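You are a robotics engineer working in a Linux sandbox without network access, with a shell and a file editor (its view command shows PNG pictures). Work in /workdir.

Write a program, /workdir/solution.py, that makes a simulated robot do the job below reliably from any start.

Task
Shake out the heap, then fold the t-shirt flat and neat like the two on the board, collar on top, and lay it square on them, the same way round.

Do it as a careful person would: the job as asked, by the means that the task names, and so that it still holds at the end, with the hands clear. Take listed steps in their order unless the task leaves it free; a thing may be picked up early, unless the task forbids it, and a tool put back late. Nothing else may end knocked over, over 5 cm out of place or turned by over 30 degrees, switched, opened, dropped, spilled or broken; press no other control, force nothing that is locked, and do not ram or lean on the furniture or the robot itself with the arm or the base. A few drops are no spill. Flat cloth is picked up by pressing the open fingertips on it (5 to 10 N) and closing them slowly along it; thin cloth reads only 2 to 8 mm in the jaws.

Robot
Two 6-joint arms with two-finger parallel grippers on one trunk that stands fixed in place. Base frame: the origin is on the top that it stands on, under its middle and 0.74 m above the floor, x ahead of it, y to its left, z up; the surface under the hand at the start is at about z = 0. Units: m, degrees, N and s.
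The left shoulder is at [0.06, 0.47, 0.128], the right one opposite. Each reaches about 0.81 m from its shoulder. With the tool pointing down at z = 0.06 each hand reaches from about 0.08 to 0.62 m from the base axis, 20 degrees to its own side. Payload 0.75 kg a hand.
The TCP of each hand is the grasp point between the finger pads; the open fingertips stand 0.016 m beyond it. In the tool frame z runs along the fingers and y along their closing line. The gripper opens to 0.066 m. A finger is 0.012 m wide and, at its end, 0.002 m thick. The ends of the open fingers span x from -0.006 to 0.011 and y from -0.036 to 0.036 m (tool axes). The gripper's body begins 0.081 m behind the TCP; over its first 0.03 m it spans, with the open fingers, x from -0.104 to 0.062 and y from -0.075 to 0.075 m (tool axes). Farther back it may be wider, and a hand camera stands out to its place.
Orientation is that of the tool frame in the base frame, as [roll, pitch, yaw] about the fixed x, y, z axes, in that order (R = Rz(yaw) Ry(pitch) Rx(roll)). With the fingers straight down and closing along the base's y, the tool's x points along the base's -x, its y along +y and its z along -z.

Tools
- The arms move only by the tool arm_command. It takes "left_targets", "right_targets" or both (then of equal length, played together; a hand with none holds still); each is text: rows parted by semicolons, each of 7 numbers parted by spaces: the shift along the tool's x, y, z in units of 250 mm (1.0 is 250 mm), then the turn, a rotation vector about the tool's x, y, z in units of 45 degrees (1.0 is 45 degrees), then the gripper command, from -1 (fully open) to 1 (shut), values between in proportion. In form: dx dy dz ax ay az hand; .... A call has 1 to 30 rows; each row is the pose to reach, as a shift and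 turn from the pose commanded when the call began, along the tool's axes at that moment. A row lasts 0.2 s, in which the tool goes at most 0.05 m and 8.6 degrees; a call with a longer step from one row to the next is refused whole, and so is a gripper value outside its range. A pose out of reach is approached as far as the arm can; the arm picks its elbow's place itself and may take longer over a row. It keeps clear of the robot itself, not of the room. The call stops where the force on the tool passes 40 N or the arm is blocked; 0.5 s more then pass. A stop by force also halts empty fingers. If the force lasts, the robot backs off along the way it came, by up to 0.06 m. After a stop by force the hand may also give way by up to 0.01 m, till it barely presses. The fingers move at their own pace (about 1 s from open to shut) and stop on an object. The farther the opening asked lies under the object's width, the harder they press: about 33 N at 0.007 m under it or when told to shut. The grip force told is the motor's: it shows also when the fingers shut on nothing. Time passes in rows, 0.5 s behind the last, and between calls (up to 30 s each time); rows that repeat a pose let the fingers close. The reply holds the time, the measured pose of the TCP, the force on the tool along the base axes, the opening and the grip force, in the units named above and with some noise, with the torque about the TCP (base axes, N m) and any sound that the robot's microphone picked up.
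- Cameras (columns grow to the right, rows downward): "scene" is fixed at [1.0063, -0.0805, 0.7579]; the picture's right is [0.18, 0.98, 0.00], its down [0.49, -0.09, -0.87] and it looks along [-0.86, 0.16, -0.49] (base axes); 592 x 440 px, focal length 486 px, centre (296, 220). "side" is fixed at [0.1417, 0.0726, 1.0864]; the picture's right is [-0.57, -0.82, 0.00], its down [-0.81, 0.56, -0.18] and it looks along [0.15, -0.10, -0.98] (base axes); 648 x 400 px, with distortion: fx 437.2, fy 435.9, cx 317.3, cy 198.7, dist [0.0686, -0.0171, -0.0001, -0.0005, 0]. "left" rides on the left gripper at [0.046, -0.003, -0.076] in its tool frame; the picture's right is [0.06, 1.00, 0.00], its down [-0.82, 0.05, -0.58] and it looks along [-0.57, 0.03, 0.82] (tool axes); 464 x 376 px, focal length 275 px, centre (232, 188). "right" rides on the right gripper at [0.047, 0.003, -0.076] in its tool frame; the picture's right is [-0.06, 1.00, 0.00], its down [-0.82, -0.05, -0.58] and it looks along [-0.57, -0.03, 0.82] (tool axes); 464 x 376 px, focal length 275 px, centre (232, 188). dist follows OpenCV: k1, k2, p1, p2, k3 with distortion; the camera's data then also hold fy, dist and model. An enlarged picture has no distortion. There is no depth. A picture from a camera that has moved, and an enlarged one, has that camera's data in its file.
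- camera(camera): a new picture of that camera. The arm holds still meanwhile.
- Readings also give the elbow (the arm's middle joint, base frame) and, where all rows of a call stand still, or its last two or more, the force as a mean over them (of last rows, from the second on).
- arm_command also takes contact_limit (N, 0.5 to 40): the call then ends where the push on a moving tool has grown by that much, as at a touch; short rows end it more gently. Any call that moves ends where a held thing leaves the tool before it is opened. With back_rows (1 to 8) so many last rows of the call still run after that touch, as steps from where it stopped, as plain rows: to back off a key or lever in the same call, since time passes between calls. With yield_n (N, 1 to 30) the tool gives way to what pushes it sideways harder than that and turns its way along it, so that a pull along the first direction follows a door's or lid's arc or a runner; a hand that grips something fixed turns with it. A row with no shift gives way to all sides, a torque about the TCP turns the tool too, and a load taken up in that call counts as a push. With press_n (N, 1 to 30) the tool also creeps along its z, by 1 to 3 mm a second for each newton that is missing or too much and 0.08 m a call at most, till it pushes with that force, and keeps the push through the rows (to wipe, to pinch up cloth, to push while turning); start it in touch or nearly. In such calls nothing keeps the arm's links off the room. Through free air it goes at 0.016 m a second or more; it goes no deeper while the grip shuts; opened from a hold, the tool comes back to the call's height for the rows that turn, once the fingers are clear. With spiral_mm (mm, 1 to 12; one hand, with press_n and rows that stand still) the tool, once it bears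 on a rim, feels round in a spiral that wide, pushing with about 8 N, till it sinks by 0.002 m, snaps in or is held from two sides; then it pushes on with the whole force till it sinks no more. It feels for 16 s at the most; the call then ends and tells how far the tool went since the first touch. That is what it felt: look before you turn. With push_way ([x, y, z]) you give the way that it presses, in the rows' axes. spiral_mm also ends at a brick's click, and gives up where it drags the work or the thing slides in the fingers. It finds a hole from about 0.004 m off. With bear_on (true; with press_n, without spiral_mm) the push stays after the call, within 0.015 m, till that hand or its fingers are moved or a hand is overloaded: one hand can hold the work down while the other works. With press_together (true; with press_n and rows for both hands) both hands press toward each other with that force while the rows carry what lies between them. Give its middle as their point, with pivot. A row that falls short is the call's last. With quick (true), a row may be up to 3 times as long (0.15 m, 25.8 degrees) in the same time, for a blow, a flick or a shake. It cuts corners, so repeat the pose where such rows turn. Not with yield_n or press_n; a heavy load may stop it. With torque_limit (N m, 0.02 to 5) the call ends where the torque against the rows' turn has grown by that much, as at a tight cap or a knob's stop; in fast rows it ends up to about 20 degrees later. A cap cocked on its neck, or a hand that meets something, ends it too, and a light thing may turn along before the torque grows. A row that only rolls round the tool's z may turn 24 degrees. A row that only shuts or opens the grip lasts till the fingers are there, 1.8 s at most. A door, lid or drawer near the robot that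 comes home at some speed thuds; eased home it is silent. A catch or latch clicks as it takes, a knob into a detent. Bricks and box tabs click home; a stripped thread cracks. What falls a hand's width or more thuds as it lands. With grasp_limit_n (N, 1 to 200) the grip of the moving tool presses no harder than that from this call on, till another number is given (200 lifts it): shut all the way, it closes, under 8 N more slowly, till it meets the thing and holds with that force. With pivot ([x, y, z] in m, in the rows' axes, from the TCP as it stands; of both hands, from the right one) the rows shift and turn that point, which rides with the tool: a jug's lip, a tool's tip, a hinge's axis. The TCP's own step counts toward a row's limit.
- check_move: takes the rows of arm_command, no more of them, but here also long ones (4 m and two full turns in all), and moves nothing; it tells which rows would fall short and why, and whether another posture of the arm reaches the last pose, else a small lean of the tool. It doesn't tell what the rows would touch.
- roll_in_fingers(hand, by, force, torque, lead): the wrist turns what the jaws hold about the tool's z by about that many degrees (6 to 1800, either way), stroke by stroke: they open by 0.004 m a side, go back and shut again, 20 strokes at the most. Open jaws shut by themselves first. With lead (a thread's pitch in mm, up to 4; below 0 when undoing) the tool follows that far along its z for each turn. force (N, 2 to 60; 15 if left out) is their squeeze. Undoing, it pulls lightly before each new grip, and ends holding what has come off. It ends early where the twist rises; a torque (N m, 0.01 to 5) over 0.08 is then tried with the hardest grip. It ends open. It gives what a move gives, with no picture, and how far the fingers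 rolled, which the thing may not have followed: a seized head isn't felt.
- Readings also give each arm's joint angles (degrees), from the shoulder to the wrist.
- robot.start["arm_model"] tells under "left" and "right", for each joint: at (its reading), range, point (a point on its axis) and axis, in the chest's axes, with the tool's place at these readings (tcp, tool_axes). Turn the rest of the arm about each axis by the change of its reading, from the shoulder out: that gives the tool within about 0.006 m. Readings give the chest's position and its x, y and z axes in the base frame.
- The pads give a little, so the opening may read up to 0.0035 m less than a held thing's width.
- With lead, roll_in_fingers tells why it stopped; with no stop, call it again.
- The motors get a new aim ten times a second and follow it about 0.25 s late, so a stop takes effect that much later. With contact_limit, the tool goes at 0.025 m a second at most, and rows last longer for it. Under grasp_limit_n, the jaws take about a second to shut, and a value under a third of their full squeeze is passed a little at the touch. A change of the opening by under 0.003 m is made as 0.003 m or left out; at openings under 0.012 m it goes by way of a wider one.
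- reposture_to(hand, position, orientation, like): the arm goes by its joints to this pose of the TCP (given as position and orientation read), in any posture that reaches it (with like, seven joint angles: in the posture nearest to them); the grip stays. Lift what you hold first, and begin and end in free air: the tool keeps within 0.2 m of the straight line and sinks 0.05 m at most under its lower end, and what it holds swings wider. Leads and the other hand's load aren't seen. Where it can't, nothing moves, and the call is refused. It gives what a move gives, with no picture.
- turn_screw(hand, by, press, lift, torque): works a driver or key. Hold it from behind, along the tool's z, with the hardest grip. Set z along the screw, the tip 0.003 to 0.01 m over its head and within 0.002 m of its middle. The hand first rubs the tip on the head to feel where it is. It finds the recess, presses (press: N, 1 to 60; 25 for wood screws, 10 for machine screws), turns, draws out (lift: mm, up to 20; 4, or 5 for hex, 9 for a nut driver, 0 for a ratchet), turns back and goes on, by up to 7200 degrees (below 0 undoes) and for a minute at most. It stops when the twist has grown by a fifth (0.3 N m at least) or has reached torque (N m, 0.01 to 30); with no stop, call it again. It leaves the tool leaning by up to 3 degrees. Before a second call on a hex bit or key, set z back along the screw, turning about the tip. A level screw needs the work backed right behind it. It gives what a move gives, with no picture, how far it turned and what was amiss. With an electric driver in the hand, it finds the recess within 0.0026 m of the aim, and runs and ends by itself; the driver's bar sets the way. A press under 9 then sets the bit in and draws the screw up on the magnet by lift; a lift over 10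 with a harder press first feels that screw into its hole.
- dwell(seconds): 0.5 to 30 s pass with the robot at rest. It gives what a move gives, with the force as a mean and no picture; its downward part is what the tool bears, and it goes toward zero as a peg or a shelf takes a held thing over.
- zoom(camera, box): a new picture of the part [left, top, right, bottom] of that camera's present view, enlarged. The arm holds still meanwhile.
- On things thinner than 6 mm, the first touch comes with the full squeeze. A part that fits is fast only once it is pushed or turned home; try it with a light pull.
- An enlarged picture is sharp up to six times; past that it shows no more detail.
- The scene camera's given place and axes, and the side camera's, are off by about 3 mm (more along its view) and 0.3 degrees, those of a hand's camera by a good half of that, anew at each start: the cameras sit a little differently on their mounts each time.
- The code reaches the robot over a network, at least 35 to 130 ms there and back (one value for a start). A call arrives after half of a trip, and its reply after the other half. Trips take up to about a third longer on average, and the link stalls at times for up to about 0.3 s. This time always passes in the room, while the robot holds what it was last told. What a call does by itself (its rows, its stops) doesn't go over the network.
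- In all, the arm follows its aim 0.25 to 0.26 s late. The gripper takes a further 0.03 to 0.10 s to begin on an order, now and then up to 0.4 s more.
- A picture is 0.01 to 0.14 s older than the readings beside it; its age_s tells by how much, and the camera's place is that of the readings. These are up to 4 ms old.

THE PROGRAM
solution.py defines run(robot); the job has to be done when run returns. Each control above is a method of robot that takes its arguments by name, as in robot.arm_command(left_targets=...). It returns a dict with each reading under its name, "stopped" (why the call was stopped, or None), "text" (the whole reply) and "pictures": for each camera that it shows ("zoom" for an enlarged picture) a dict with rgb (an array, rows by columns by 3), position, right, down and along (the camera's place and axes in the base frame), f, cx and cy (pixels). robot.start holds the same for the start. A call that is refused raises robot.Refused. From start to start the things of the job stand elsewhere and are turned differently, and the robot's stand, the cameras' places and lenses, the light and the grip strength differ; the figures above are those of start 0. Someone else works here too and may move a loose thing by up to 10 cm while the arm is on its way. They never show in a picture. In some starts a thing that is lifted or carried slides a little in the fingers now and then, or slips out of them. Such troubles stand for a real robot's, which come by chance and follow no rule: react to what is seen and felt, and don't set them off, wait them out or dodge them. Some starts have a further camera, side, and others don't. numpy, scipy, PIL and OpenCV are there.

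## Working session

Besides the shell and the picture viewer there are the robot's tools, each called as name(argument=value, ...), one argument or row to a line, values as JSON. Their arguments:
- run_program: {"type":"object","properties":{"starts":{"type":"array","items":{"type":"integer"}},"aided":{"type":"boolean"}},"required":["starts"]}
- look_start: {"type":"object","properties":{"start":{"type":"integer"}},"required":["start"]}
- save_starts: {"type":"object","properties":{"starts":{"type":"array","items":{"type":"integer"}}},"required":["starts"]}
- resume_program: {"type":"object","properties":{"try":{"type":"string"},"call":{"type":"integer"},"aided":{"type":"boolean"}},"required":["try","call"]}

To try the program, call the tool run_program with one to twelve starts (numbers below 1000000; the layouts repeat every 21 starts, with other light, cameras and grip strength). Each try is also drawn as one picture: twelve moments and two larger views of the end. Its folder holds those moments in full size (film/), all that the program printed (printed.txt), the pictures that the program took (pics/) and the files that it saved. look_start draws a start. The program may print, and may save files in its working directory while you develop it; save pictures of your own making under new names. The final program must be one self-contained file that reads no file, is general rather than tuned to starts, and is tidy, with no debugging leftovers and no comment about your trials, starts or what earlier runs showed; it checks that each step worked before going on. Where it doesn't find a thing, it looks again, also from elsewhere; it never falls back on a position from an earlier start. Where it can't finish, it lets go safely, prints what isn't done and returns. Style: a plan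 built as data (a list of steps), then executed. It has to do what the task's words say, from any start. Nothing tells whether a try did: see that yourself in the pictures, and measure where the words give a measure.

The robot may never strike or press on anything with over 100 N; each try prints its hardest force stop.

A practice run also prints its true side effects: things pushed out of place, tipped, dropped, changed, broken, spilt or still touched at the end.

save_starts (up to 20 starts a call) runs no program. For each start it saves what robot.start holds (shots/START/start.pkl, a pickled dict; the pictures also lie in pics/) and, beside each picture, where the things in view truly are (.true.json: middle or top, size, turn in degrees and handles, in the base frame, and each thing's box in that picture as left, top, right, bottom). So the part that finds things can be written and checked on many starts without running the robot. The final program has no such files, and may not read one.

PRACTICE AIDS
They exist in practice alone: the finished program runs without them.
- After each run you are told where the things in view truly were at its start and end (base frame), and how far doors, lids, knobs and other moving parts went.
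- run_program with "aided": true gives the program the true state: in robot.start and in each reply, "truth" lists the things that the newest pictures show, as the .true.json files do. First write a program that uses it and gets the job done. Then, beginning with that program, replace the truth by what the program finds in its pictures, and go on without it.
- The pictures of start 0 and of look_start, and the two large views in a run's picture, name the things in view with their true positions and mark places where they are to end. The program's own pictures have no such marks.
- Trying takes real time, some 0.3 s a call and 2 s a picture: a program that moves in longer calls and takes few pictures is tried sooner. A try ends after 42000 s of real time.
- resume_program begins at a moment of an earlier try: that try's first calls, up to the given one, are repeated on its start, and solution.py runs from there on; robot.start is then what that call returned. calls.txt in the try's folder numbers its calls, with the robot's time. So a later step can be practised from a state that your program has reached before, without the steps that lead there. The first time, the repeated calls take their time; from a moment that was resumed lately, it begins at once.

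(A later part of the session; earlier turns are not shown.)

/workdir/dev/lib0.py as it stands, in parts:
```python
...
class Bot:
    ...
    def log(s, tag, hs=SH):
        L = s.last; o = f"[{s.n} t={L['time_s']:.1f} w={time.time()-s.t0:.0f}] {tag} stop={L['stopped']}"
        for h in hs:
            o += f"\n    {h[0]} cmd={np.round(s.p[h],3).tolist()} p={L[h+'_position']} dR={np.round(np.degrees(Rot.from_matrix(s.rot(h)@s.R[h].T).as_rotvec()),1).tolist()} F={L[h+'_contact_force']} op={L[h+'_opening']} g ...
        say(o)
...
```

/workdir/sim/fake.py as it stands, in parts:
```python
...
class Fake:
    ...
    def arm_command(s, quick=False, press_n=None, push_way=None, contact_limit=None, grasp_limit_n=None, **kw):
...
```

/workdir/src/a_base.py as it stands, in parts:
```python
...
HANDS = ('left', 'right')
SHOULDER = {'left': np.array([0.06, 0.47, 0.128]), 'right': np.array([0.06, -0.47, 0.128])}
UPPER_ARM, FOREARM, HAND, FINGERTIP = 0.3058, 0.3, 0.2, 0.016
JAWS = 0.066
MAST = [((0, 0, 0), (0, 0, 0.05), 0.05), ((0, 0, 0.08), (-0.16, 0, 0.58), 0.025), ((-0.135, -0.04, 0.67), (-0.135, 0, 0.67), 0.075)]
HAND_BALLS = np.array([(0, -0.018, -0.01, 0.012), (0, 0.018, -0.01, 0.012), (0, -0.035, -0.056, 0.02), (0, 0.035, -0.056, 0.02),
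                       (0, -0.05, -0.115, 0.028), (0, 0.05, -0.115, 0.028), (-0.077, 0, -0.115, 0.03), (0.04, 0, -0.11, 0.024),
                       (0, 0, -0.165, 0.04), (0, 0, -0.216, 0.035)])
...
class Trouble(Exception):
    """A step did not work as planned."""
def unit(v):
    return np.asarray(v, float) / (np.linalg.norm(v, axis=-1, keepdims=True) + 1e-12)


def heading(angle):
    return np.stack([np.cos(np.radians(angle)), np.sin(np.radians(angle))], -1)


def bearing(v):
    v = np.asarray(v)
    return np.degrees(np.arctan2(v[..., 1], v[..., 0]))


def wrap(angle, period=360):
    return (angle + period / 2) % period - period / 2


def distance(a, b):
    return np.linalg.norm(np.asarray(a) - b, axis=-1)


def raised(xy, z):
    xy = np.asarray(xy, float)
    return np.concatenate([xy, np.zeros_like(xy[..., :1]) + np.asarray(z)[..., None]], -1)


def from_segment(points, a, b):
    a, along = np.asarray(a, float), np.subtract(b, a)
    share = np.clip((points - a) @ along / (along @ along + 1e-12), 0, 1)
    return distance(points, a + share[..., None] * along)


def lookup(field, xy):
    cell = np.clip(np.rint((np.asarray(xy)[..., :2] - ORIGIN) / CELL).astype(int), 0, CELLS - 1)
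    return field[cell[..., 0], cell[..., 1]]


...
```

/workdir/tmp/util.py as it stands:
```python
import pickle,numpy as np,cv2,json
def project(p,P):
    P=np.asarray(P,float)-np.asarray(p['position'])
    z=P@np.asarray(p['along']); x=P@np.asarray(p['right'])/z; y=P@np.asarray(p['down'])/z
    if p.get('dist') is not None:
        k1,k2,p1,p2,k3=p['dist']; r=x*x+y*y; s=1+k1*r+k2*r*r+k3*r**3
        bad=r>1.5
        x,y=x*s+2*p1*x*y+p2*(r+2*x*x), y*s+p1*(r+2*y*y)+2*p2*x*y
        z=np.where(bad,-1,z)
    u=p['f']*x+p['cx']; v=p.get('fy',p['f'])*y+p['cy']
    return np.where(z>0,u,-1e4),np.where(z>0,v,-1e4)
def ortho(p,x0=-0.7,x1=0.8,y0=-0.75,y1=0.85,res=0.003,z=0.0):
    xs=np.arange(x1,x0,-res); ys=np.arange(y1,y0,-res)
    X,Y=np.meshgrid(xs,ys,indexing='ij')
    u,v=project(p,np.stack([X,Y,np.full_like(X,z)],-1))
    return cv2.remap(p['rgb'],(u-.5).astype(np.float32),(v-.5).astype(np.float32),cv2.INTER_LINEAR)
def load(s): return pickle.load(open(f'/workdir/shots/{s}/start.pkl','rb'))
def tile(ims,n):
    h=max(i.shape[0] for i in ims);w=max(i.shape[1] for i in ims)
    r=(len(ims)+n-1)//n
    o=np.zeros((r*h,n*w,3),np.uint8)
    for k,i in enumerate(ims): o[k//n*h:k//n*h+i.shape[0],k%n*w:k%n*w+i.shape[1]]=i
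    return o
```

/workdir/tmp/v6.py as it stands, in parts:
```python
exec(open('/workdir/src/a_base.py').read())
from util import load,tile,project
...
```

View /workdir/tmp/o.png

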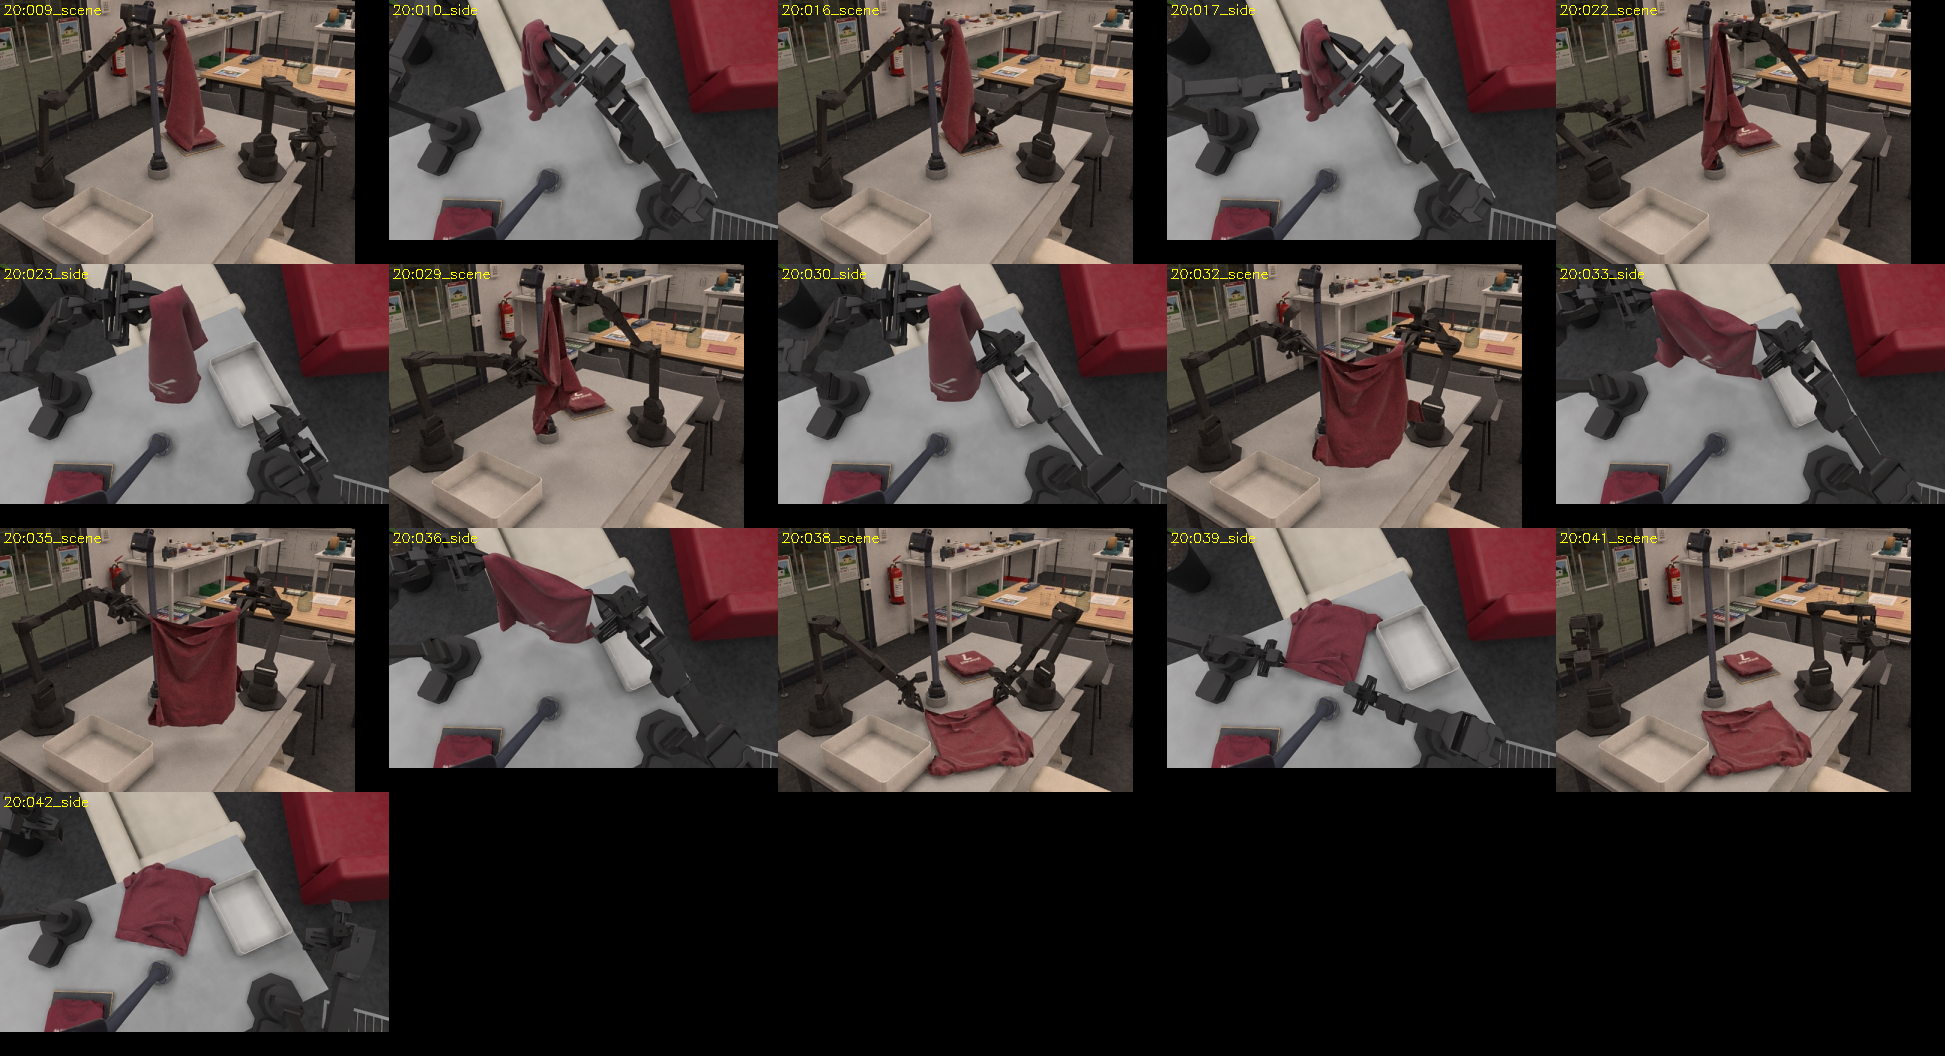

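```bash
cd /workdir; python3 -c "import scipy,cv2,numpy;print(scipy.__version__,cv2.__version__,numpy.__version__)"
cat > src/b_arms.py <<'EOF'
# Poses. A pose is the place of the fingertips, three angles and the opening of the jaws. The tilt leans
# the fingers away from their shoulder, the lean sideways, and the roll turns the hand about them.
X, Y, Z, TILT, LEAN, ROLL, OPENING = range(7)


def pose(place, tilt=0, lean=0, roll=0, opening=0):
    return np.array([*place, tilt, lean, roll, opening], float)


def changed(old, xy=None, z=None, tilt=None, lean=None, roll=None, opening=None):
    new = old.copy()
    for part, value in zip((np.s_[:2], Z, TILT, LEAN, ROLL, OPENING), (xy, z, tilt, lean, roll, opening)):
        if value is not None:
            new[..., part] = value
    return new


def azimuth(hand, place):
    return bearing(np.asarray(place)[..., :2] - SHOULDER[hand][:2])


def tool_axes(hand, poses):
    angles = np.column_stack([azimuth(hand, poses), 180 - poses[:, TILT], poses[:, LEAN]])
    roll = Rotation.from_euler('z', poses[:, ROLL, None], degrees=True)
    return (Rotation.from_euler('ZYX', angles, degrees=True) * roll).as_matrix()


def poses_from(hand, tip, axes, opening):
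    """The poses with the fingertips at one place and the given stack of tool axes."""
    own = Rotation.from_euler('z', -azimuth(hand, tip), degrees=True) * Rotation.from_matrix(axes)
    return np.array([pose(tip, wrap(180 - a), b, c, opening) for a, b, c in own.as_euler('YXZ', degrees=True)])


def skeleton(hand, poses):
    """Tool axes, wrist and elbow for each pose, and whether the joints allow it."""
    axes = tool_axes(hand, poses)
    wrist = poses[:, :3] - (HAND + FINGERTIP) * axes[:, :, 2]
    arm = wrist - SHOULDER[hand]
    span = np.linalg.norm(arm, axis=1)
    out = np.linalg.norm(arm[:, :2], axis=1)
    upper = np.arctan2(out, arm[:, 2]) - np.arccos(np.clip((UPPER_ARM ** 2 + span ** 2 - FOREARM ** 2) / (2 * UPPER_ARM * span), -1, 1))
    elbow = SHOULDER[hand] + UPPER_ARM * raised(unit(arm[:, :2]) * np.sin(upper)[:, None], np.cos(upper))
    bend = np.degrees(np.arccos(np.clip((unit(wrist - elbow) * axes[:, :, 2]).sum(1), -1, 1)))
    ahead = (arm[:, :2] * heading(azimuth(hand, poses))).sum(1)
    allowed = (span < 0.59) & (span > 0.13) & (ahead > 0.08) & (abs(np.degrees(upper) + 5) < 82) & (bend < 121)
    return axes, wrist, elbow, allowed & ((bend > 18) | (abs(poses[:, LEAN]) < 3))


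def within_reach(hand, poses):
    """The poses, each with the nearest tilt that the joints allow."""
    poses = np.array(poses, float).reshape(-1, 7)
    hard = np.flatnonzero(~skeleton(hand, poses)[3])
    if len(hard):
        shifts = np.array(sorted(range(-70, 121), key=abs))
        trials = np.repeat(poses[hard], len(shifts), 0)
        trials[:, TILT] += np.tile(shifts, len(hard))
        poses[hard, TILT] += shifts[skeleton(hand, trials)[3].reshape(len(hard), -1).argmax(1)]
    return poses


def balls(hand, poses):
    """The hand and its arm as balls: their centres for each pose, and their radii."""
    axes, wrist, elbow, _ = skeleton(hand, poses)
    centres = poses[:, None, :3] + np.einsum('nij,kj->nki', axes, HAND_BALLS[:, :3])
    links = [a + (b - a) * share for a, b in ((wrist, elbow), (elbow, SHOULDER[hand])) for share in np.arange(1, 7) / 6]
    return np.concatenate([centres, np.stack(links, 1)], 1), np.r_[HAND_BALLS[:, 3], [0.033] * len(links)]


def clearance(hand, poses, room):
    """The gap that each pose leaves to the robot's body and to what stands on the table; room is the free table's depth."""
    centres, radii = balls(hand, poses)
    gaps = [from_segment(centres, a, b) - radii - radius for a, b, radius in MAST]
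    centres, radii = centres[:, :len(HAND_BALLS)], HAND_BALLS[:, 3]
    for shoulder in SHOULDER.values():
        gaps.append(from_segment(centres, shoulder * [1, 1, -1], shoulder) - radii - 0.075)
        gaps.append(np.maximum(distance(centres[..., :2], shoulder[:2]) - 0.115, centres[..., 2] - 0.035) - radii)
    gaps.append(np.maximum(lookup(room, centres), centres[..., 2] - CLUTTER) - radii)
    gaps.append((centres[..., 2] - radii)[:, 2:])
    return np.where(skeleton(hand, poses)[3], np.concatenate(gaps, 1).min(1), -1)


def gap_between(left, right):
    """The gap between the two arms, for each pair of poses."""
    (a, radii), (b, _) = balls('left', left), balls('right', right)
    return (distance(a[:, :, None], b[:, None]) - radii[:, None] - radii).min((1, 2))


def leg(poses, speed=0.25, swing=False, rows=1):
    """A stretch of a move: a pose for each moving hand, reached on a line or swinging round its shoulder."""
    return dict(poses=poses, speed=speed, swing=swing, rows=rows)


def between(hand, start, end, shares, swing):
    poses = changed(start + (end - start) * shares[:, None], opening=end[OPENING])
    if swing:
        centre = SHOULDER[hand][:2]
        angles = np.interp(shares, (0, 1), (azimuth(hand, start), azimuth(hand, end)))
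        radii = np.interp(shares, (0, 1), (distance(start[:2], centre), distance(end[:2], centre)))
        poses[:, :2] = centre + heading(angles) * radii[:, None]
    return within_reach(hand, poses)


def path(start, legs):
    """The poses of each hand, row by row, from the start poses on."""
    rows = {hand: start[hand][None] for hand in HANDS}
    for stretch in legs:
        ends = {hand: stretch['poses'].get(hand, rows[hand][-1]) for hand in HANDS}
        shares = np.linspace(0, 1, 25)
        step, turn = min(stretch['speed'] * ROW_TIME, 0.14), np.clip(stretch['speed'] * 40, 7.5, 22)
        effort = np.full(len(shares) - 1, 1e-6)
        for hand in stretch['poses']:
            fine = between(hand, rows[hand][-1], ends[hand], shares, stretch['swing'])
            turns = Rotation.from_matrix(tool_axes(hand, fine))
            effort = np.maximum(effort, distance(fine[1:, :3], fine[:-1, :3]) / step)
            effort = np.maximum(effort, np.degrees((turns[1:] * turns[:-1].inv()).magnitude()) / turn)
        effort = np.r_[0, effort.cumsum()]
        count = max(stretch['rows'], int(np.ceil(effort[-1] - 0.02)))
        shares = np.interp(np.arange(1, count + 1) / count, effort / effort[-1], shares)
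        for hand in HANDS:
            new = between(hand, rows[hand][-1], ends[hand], shares, stretch['swing']) if hand in stretch['poses'] else [ends[hand]] * count
            rows[hand] = np.vstack([rows[hand], new])
    return rows


class Arms:
    """Moves the hands along legs and keeps track of what they were told and where they are."""

    def __init__(self, robot):
        self.robot, self.reading = robot, robot.start
        self.aim = {hand: self.measured(hand) for hand in HANDS}
        for hand in HANDS:
            self.aim[hand][OPENING] = JAWS if self.aim[hand][OPENING] > 0.02 else 0

    def measured(self, hand):
        axes = Rotation.from_euler('xyz', self.reading[hand + '_orientation'], degrees=True).as_matrix()
        tip = self.reading[hand + '_position'] + FINGERTIP * axes[:, 2]
        return poses_from(hand, tip, axes[None], self.reading[hand + '_opening'])[0]

    def holds(self, hand):
        return self.aim[hand][OPENING] == 0 and self.reading[hand + '_opening'] > EMPTY_JAWS

    def move(self, *legs, **options):
        """Play the legs. Tells whether they ended at the touch that the options ask for."""
        rows = path(self.aim, legs)
        hands = [hand for hand in HANDS if any(hand in stretch['poses'] for stretch in legs)]
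        turns = {hand: Rotation.from_matrix(tool_axes(hand, rows[hand])) for hand in hands}
        first, total = 0, len(rows['left']) - 1
        while first < total:
            last = min(first + 30, total)
            while any((turns[hand][first:last + 1] * turns[hand][first].inv()).magnitude().max() > 2.9 for hand in hands):
                last -= 1
            if self.send({hand: rows[hand][first:last + 1] for hand in hands}, options):
                return True
            first = last
        return False

    def send(self, rows, options):
        targets, quick = {}, False
        for hand, poses in rows.items():
            axes = tool_axes(hand, poses)
            shifts = (poses[:, :3] - FINGERTIP * axes[:, :, 2] - poses[0, :3] + FINGERTIP * axes[0, :, 2]) @ axes[0]
            turns = Rotation.from_matrix(axes[0].T @ axes)
            quick |= distance(shifts[1:], shifts[:-1]).max() > 0.0495 or (turns[1:] * turns[:-1].inv()).magnitude().max() > 0.148
            table = np.column_stack([shifts / 0.25, turns.as_rotvec() * 4 / np.pi, 1 - 2 * poses[:, OPENING] / JAWS])[1:]
            targets[hand + '_targets'] = '; '.join(' '.join(f'{value:.5f}' for value in row) for row in table)
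        try:
            self.reading = self.robot.arm_command(**targets, **options, **({'quick': True} if quick else {}))
        except self.robot.Refused as refusal:
            raise Trouble(f'a move was refused: {refusal}')
        stopped = self.reading['stopped']
        short = any(distance(self.measured(hand)[:3], poses[-1, :3]) > 0.045 for hand, poses in rows.items())
        for hand, poses in rows.items():
            self.aim[hand] = poses[-1].copy()
            if stopped or short or 'press_n' in options:
                self.aim[hand][:OPENING] = self.measured(hand)[:OPENING]
        if stopped and 'contact_limit' in options:
            return True
        if stopped or (short and 'press_n' not in options):
            raise Trouble(f'a move was stopped: {stopped}' if stopped else 'a move fell short')
        return False


EOF
python3 - <<'EOF'
s=open('/workdir/src/a_base.py').read()
s=s.replace("JAWS = 0.066\n","JAWS, EMPTY_JAWS, ROW_TIME = 0.066, 0.0004, 0.2\nCLUTTER = 0.095  # nothing on the table stands higher\n")
open('/workdir/src/a_base.py','w').write(s)
EOF
grep -n "stop=" runs/006_start*/log.txt | grep -v "stop=None" | cut -c1-200 | head -20; grep -h -A3 "stop=[^N]" runs/006_start*/log.txt | cut -c1-400 | head -30
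```

```text
1.16.1 4.12.0 2.3.5
runs/006_start1/log.txt:43:[18 t=38.5 w=1377] rope stop=stopped in row 11 (left hand): the force on the tool passed its limit at 55 N (the readings are from after the stop); the commanded pose is now 
runs/006_start18/log.txt:53:[24 t=42.3 w=1344] spread stop=stopped in row 7 (left hand): the held thing left the tool; the commanded pose is now the measured one
[18 t=38.5 w=1377] rope stop=stopped in row 11 (left hand): the force on the tool passed its limit at 55 N (the readings are from after the stop); the commanded pose is now the measured one
    l cmd=[0.25, 0.3, 0.25] p=[0.086, 0.2691, 0.0252] dR=[50.7, 38.6, -28.9] F=[-2.9, 3.1, 6.5] op=0.0044 gf=5.9 q=[76.6, -0.8, 0.0, 136.6, 6.9, 62.8, 0.4]
time_s: 38.5
left_position: [0.086, 0.2691, 0.0252]
--
[24 t=42.3 w=1344] spread stop=stopped in row 7 (left hand): the held thing left the tool; the commanded pose is now the measured one
    l cmd=[0.3, 0.329, 0.52] p=[0.2954, 0.3261, 0.5242] dR=[0.1, -0.7, -0.6] F=[1.1, -0.6, 3.7] op=0.0 gf=26.1 q=[32.6, -41.2, 0.0, 93.2, -2.0, 53.6, 1.1]
    r cmd=[0.3, -0.169, 0.52] p=[0.2993, -0.1623, 0.5153] dR=[-0.9, 0.2, 0.3] F=[0.2, 0.1, -2.0] op=0.0027 gf=7.3 q=[52.7, -23.2, 0.0, 84.1, -1.5, 46.0, 0.8]
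time_s: 42.3
```

```bash
cd /workdir; cat dev/e2.py; cat > tmp/v7.py <<'EOF'
from util import *
import glob
ims=[]
for d in sorted(glob.glob('/workdir/runs/005_start*')):
    fs=sorted(glob.glob(d+'/pics/*left.png'))[1:]
    print(d,[f.split('/')[-1] for f in fs])
    for f in fs[:4]:
        a=cv2.resize(cv2.imread(f),None,fx=.5,fy=.5,interpolation=cv2.INTER_AREA); cv2.putText(a,d[-7:]+f[-13:-9],(3,14),0,.45,(0,255,255),1); ims.append(a)
cv2.imwrite('o.png',tile(ims,8))
EOF
cd tmp; python3 v7.py
```

```text
def run(robot):
    b = Bot(robot); rec = []
    print('T0', time.time())
    def keep(tag, pic):
        rec.append((tag, pic, {k: v for k, v in b.last.items() if k not in ('pictures', 'text')}))
    def touch(h, P, tilt, roll, g):
        R = down(azim(h, P), tilt, roll)
        b.go(h, [P[0], P[1], 0.2], R, g)
        keep('above', b.cam(h))
        b.go(h, [P[0], P[1], 0.035], R, g)
        r = b.rows({h: [(b.p[h], R, g)] * 6}, 'press', press_n=7, push_way=[float(x) for x in R.T @ [0, 0, -1]])
        print(r['text'][-400:])
        keep('scene', b.zoom('scene', [P[0], P[1], 0.03], 0.08))
        keep('side', b.zoom('side', [P[0], P[1], 0.03], 0.08))
        keep('hand', b.cam(h))
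        b.sync(h); b.R[h] = R
        b.go(h, [P[0], P[1], 0.2])
    touch('right', [0.15, -0.05], 0, 0, -1)
    touch('right', [0.25, 0.15], 35, 0, -1)
    b.go('right', [0.3, -0.4, 0.3], down(20))
    touch('left', [0.35, 0.15], 0, 0, -1)
    touch('left', [0.1, 0.18], 0, 60, -1)
    for P, t in (([-0.15, 0.28, 0.33], 0), ([-0.22, 0.25, 0.3], -20), ([-0.25, 0.23, 0.16], -20)):
        b.go('left', P, down(azim('left', P), t))
        keep('pile', b.cam('left'))
    pickle.dump(rec, open('rec.pkl', 'wb'))
    print('T1', time.time())
/workdir/runs/005_start0 ['022_left.png', '028_left.png', '031_left.png', '037_left.png', '041_left.png', '043_left.png', '045_left.png']
/workdir/runs/005_start1 ['022_left.png', '028_left.png', '031_left.png', '037_left.png', '041_left.png', '043_left.png', '045_left.png']
/workdir/runs/005_start10 ['022_left.png']
/workdir/runs/005_start12 ['022_left.png', '028_left.png', '032_left.png', '037_left.png', '041_left.png', '043_left.png', '046_left.png']
/workdir/runs/005_start18 ['022_left.png', '028_left.png', '032_left.png', '037_left.png', '041_left.png', '043_left.png', '046_left.png']
/workdir/runs/005_start2 ['022_left.png', '028_left.png', '031_left.png', '037_left.png', '041_left.png', '043_left.png', '045_left.png']
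/workdir/runs/005_start20 ['022_left.png', '028_left.png', '032_left.png', '037_left.png', '041_left.png', '043_left.png', '046_left.png']
/workdir/runs/005_start24 ['022_left.png', '028_left.png', '032_left.png', '037_left.png', '041_left.png', '043_left.png', '046_left.png']
/workdir/runs/005_start3 ['022_left.png', '028_left.png', '032_left.png', '037_left.png', '041_left.png', '043_left.png', '045_left.png']
/workdir/runs/005_start4 ['022_left.png', '028_left.png', '031_left.png', '037_left.png', '041_left.png', '043_left.png', '045_left.png']
/workdir/runs/005_start6 ['022_left.png', '028_left.png', '032_left.png', '037_left.png', '041_left.png', '043_left.png', '045_left.png']
/workdir/runs/005_start9 ['022_left.png', '028_left.png', '032_left.png', '037_left.png', '041_left.png', '043_left.png', '046_left.png']
```

View /workdir/tmp/o.png

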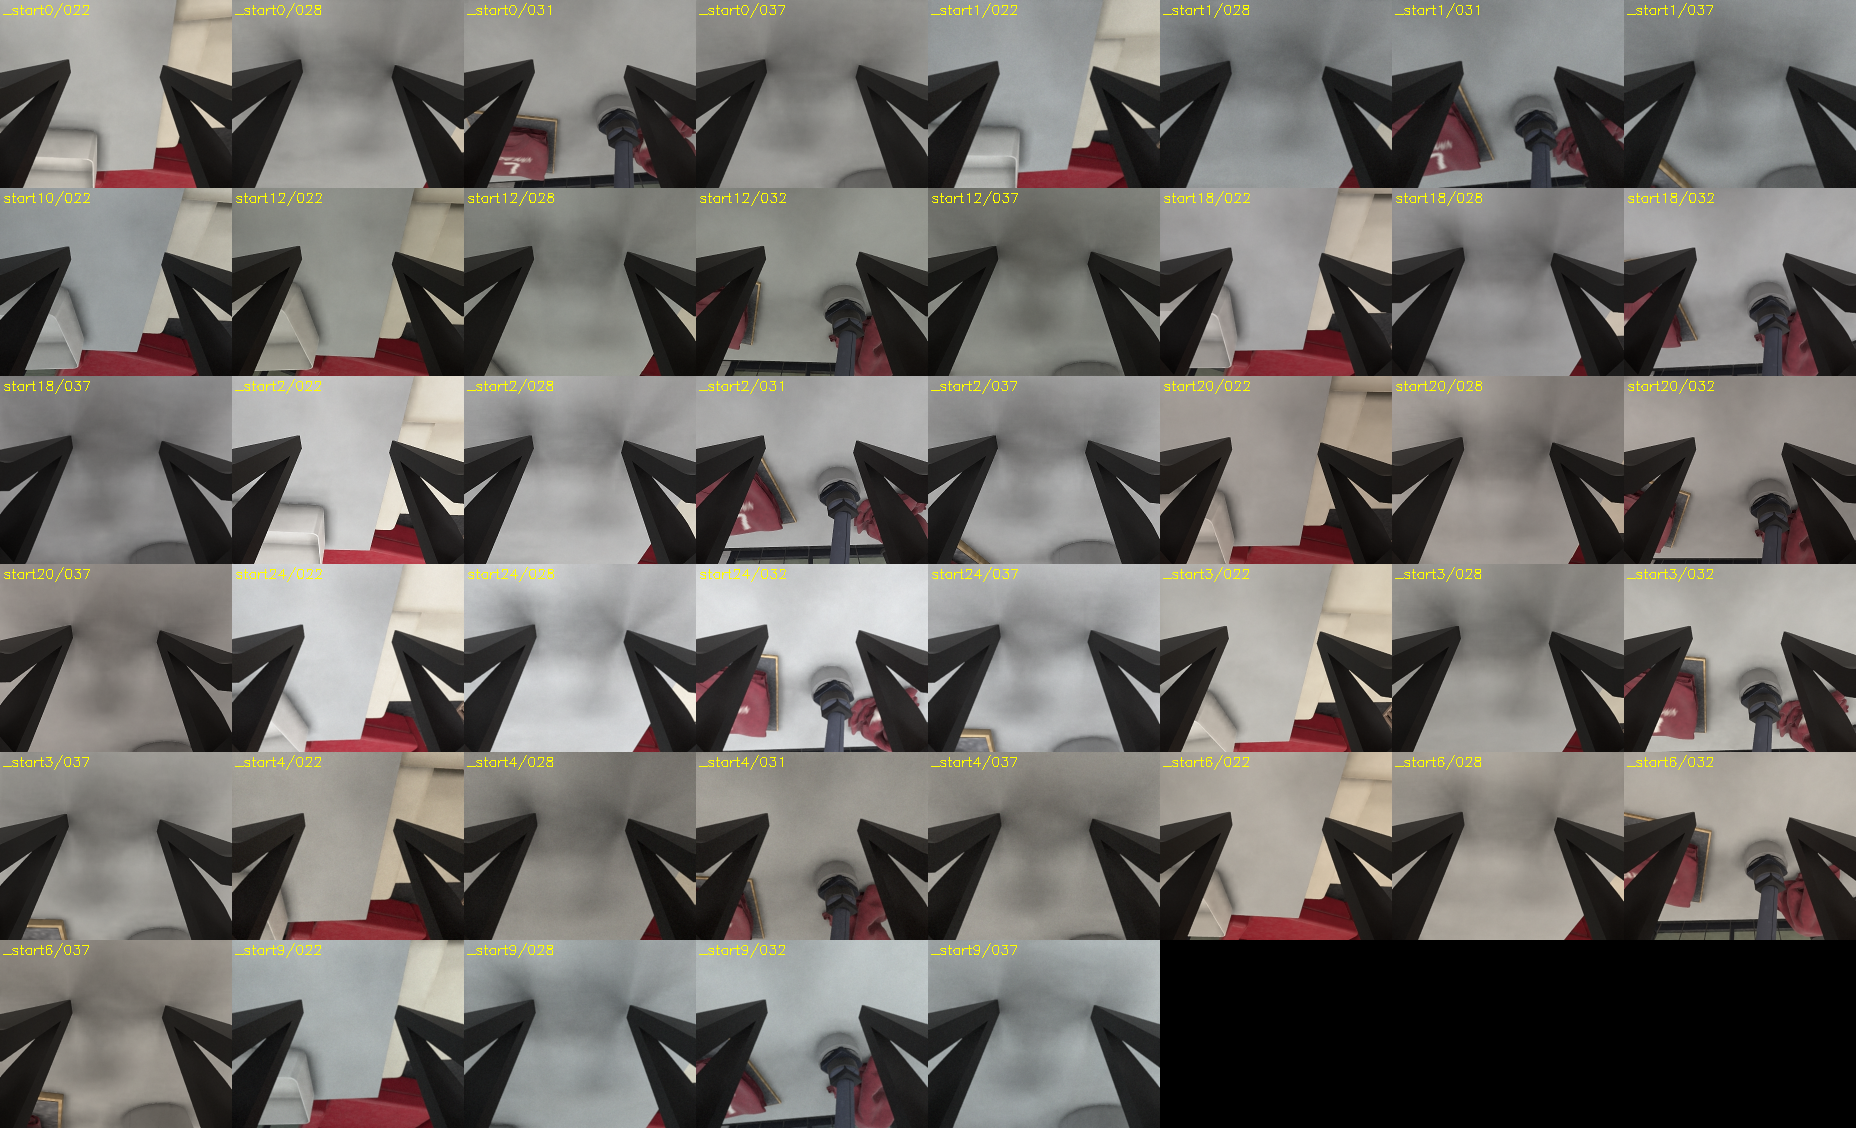

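```bash
cd /workdir; cat > tmp/v7.py <<'EOF'
from util import *
import glob
ims=[]
TR={}
for d in glob.glob('/workdir/shots/*'):
    s=int(d.split('/')[-1])
    for f in glob.glob(d+'/pics/*.true.json'):
        for t in json.load(open(f))['things']: TR.setdefault(s,{})[t['name']]=t
pickle.dump(TR,open('truth.pkl','wb'))
print(TR[0].keys(), TR[2].keys()); 
for s in range(21): print(s,[(q,np.round(t['centre'],3).tolist(),t.get('yaw')) for q in (s,s+21) if q in TR for n,t in TR[q].items() if 'board' in n or 'folded' in n])
EOF
cd tmp; python3 v7.py; grep -i -h "board\|folded" ../runs/005_start0/printed.txt ../runs/005_start0/log.txt | head -5 | cut -c1-600
```

```text
dict_keys(['junior t-shirt', 'shirt tub']) dict_keys(['junior t-shirt', 'shirt tub'])
0 []
1 []
2 []
3 []
4 []
5 []
6 []
7 []
8 []
9 []
10 []
11 []
12 []
13 []
14 []
15 []
16 []
17 []
18 []
19 []
20 []grep: ../runs/005_start0/log.txt: No such file or directory
```

```bash
cd /workdir; cat shots/2/pics/000_scene.true.json | head -c 1500; echo; grep -rl "folded" shots runs --include=*.json --include=*.txt | head; grep -rh "folded" runs --include=*.txt | head -3 | cut -c1-500;  grep -rh "board" shots --include=*.json | head -2 | cut -c1-900
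```

```text
{"time_s": 0.0, "things": [{"name": "junior t-shirt", "centre": [0.027, -0.199, 0.035], "corners": [[0.078, -0.29, 0.006], [0.143, -0.176, 0.01], [-0.005, -0.112, 0.01], [-0.097, -0.228, 0.004]], "top_z": 0.127, "own_corners": [[-0.033, -0.253, 0.002], [0.008, -0.186, 0.001], [0.109, -0.256, 0.001], [-0.067, -0.19, 0.003]], "lies_open": 0.17, "neck": [0.13, -0.172, 0.002], "box": [398, 293, 508, 426]}, {"name": "shirt tub", "centre": [0.463, -0.283, 0.045], "size": [0.31, 0.235, 0.09], "yaw": 43.0, "tilt": 0, "foot_top_z": [0.0, 0.09], "box": [337, 134, 501, 254]}]}
runs/006_start9/log.txt
runs/006_start12/log.txt
runs/006_start16/log.txt
runs/006_start0/log.txt
runs/006_start20/log.txt
runs/006_start22/log.txt
runs/006_start1/log.txt
runs/006_start18/log.txt
runs/006_start4/log.txt
runs/006_start8/log.txt
   TRUTH {'name': 'folded junior t-shirt', 'centre': [-0.302, 0.169, 0.04], 'size': [0.215, 0.244, 0.021], 'yaw': -34.0, 'tilt': 0, 'foot_top_z': [0.03, 0.05]}
   TRUTH {'name': 'folded junior t-shirt', 'centre': [-0.306, 0.168, 0.019], 'size': [0.215, 0.244, 0.021], 'yaw': -35.0, 'tilt': 0, 'foot_top_z': [0.009, 0.03]}
   TRUTH {'name': 'folded junior t-shirt', 'centre': [-0.281, 0.235, 0.04], 'size': [0.215, 0.244, 0.021], 'yaw': -65.0, 'tilt': 0, 'foot_top_z': [0.03, 0.05]}
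```

```bash
cd /workdir; for d in runs/006_start*; do echo $d; grep -h "folded" $d/log.txt | sort | uniq -c | cut -c1-160; done
cat > tmp/v7.py <<'EOF'
from util import *
import glob,os,ast
ims=[]
for s in (0,1,4,9,12,18,20):
    T=[ast.literal_eval(l.strip()[6:]) for l in open(f'/workdir/runs/006_start{s}/log.txt') if 'folded junior' in l]
    T=[t for t in T if t['centre'][2]>.03]
    for tag,p,r in pickle.load(open(f'/workdir/runs/005_start{s}/rec.pkl','rb')):
        if tag!='pile': continue
        a=p['rgb'][...,::-1].copy()
        if T:
            t=T[0]; y=np.radians(t['yaw']); e=np.array([np.cos(y),np.sin(y),0]); f=np.array([-e[1],e[0],0])
            Q=np.array(t['centre'])+[e*i*.1075+f*j*.122 for i,j in ((1,1),(1,-1),(-1,-1),(-1,1))]
            cv2.polylines(a,[np.stack(project(p,Q),1).astype('i4')],True,(0,255,0))
        ang=np.arange(0,6.3,.3); cv2.polylines(a,[np.stack(project(p,np.stack([.045*np.cos(ang),.045*np.sin(ang),0*ang],1)),1).clip(-2000,2000).astype('i4')],True,(0,255,255))
        a=cv2.resize(a,None,fx=.65,fy=.65,interpolation=cv2.INTER_AREA); cv2.putText(a,str(s),(3,14),0,.45,(0,255,255),1); ims.append(a)
cv2.imwrite('o.png',tile(ims,6))
EOF
cd tmp; python3 v7.py
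```

```text
runs/006_start0
      3    TRUTH {'name': 'folded junior t-shirt', 'centre': [-0.298, 0.138, 0.04], 'size': [0.215, 0.244, 0.021], 'yaw': -61.0, 'tilt': 0, 'foot_top_z': [0.03,
      3    TRUTH {'name': 'folded junior t-shirt', 'centre': [-0.302, 0.139, 0.019], 'size': [0.215, 0.244, 0.021], 'yaw': -62.0, 'tilt': 0, 'foot_top_z': [0.00
runs/006_start1
      4    TRUTH {'name': 'folded junior t-shirt', 'centre': [-0.215, 0.145, 0.04], 'size': [0.215, 0.244, 0.021], 'yaw': -37.0, 'tilt': 0, 'foot_top_z': [0.03,
      4    TRUTH {'name': 'folded junior t-shirt', 'centre': [-0.219, 0.144, 0.019], 'size': [0.215, 0.244, 0.021], 'yaw': -38.0, 'tilt': 0, 'foot_top_z': [0.00
runs/006_start12
      2    TRUTH {'name': 'folded junior t-shirt', 'centre': [-0.281, 0.235, 0.04], 'size': [0.215, 0.244, 0.021], 'yaw': -65.0, 'tilt': 0, 'foot_top_z': [0.03,
      2    TRUTH {'name': 'folded junior t-shirt', 'centre': [-0.284, 0.236, 0.019], 'size': [0.215, 0.244, 0.021], 'yaw': -67.0, 'tilt': 0, 'foot_top_z': [0.00
runs/006_start14
      6    TRUTH {'name': 'folded junior t-shirt', 'centre': [-0.241, 0.157, 0.04], 'size': [0.215, 0.244, 0.021], 'yaw': -37.0, 'tilt': 0, 'foot_top_z': [0.03,
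      5    TRUTH {'name': 'folded junior t-shirt', 'centre': [-0.245, 0.156, 0.019], 'size': [0.215, 0.244, 0.021], 'yaw': -39.0, 'tilt': 0, 'foot_top_z': [0.00
runs/006_start16
      3    TRUTH {'name': 'folded junior t-shirt', 'centre': [-0.27, 0.222, 0.04], 'size': [0.215, 0.244, 0.021], 'yaw': -17.0, 'tilt': 0, 'foot_top_z': [0.03, 
      3    TRUTH {'name': 'folded junior t-shirt', 'centre': [-0.273, 0.22, 0.019], 'size': [0.215, 0.244, 0.021], 'yaw': -18.0, 'tilt': 0, 'foot_top_z': [0.009
runs/006_start17
runs/006_start18
      2    TRUTH {'name': 'folded junior t-shirt', 'centre': [-0.255, 0.229, 0.04], 'size': [0.215, 0.244, 0.021], 'yaw': -42.0, 'tilt': 0, 'foot_top_z': [0.03,
      2    TRUTH {'name': 'folded junior t-shirt', 'centre': [-0.259, 0.228, 0.019], 'size': [0.215, 0.244, 0.021], 'yaw': -43.0, 'tilt': 0, 'foot_top_z': [0.00
runs/006_start20
      2    TRUTH {'name': 'folded junior t-shirt', 'centre': [-0.31, 0.22, 0.04], 'size': [0.215, 0.244, 0.021], 'yaw': -72.0, 'tilt': 0, 'foot_top_z': [0.03, 0
      2    TRUTH {'name': 'folded junior t-shirt', 'centre': [-0.314, 0.222, 0.019], 'size': [0.215, 0.244, 0.021], 'yaw': -73.0, 'tilt': 0, 'foot_top_z': [0.00
runs/006_start22
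      2    TRUTH {'name': 'folded junior t-shirt', 'centre': [-0.215, 0.145, 0.04], 'size': [0.215, 0.244, 0.021], 'yaw': -37.0, 'tilt': 0, 'foot_top_z': [0.03,
      2    TRUTH {'name': 'folded junior t-shirt', 'centre': [-0.219, 0.144, 0.019], 'size': [0.215, 0.244, 0.021], 'yaw': -38.0, 'tilt': 0, 'foot_top_z': [0.00
runs/006_start4
      4    TRUTH {'name': 'folded junior t-shirt', 'centre': [-0.343, 0.148, 0.04], 'size': [0.215, 0.244, 0.021], 'yaw': -49.0, 'tilt': 0, 'foot_top_z': [0.03,
      4    TRUTH {'name': 'folded junior t-shirt', 'centre': [-0.347, 0.148, 0.019], 'size': [0.215, 0.244, 0.021], 'yaw': -51.0, 'tilt': 0, 'foot_top_z': [0.00
runs/006_start8
      3    TRUTH {'name': 'folded junior t-shirt', 'centre': [-0.268, 0.086, 0.04], 'size': [0.215, 0.244, 0.021], 'yaw': -40.0, 'tilt': 0, 'foot_top_z': [0.03,
      1    TRUTH {'name': 'folded junior t-shirt', 'centre': [-0.272, 0.086, 0.019], 'size': [0.215, 0.244, 0.021], 'yaw': -41.0, 'tilt': 0, 'foot_top_z': [0.00
runs/006_start9
      1    TRUTH {'name': 'folded junior t-shirt', 'centre': [-0.302, 0.169, 0.04], 'size': [0.215, 0.244, 0.021], 'yaw': -34.0, 'tilt': 0, 'foot_top_z': [0.03,
      1    TRUTH {'name': 'folded junior t-shirt', 'centre': [-0.306, 0.168, 0.019], 'size': [0.215, 0.244, 0.021], 'yaw': -35.0, 'tilt': 0, 'foot_top_z': [0.00
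```

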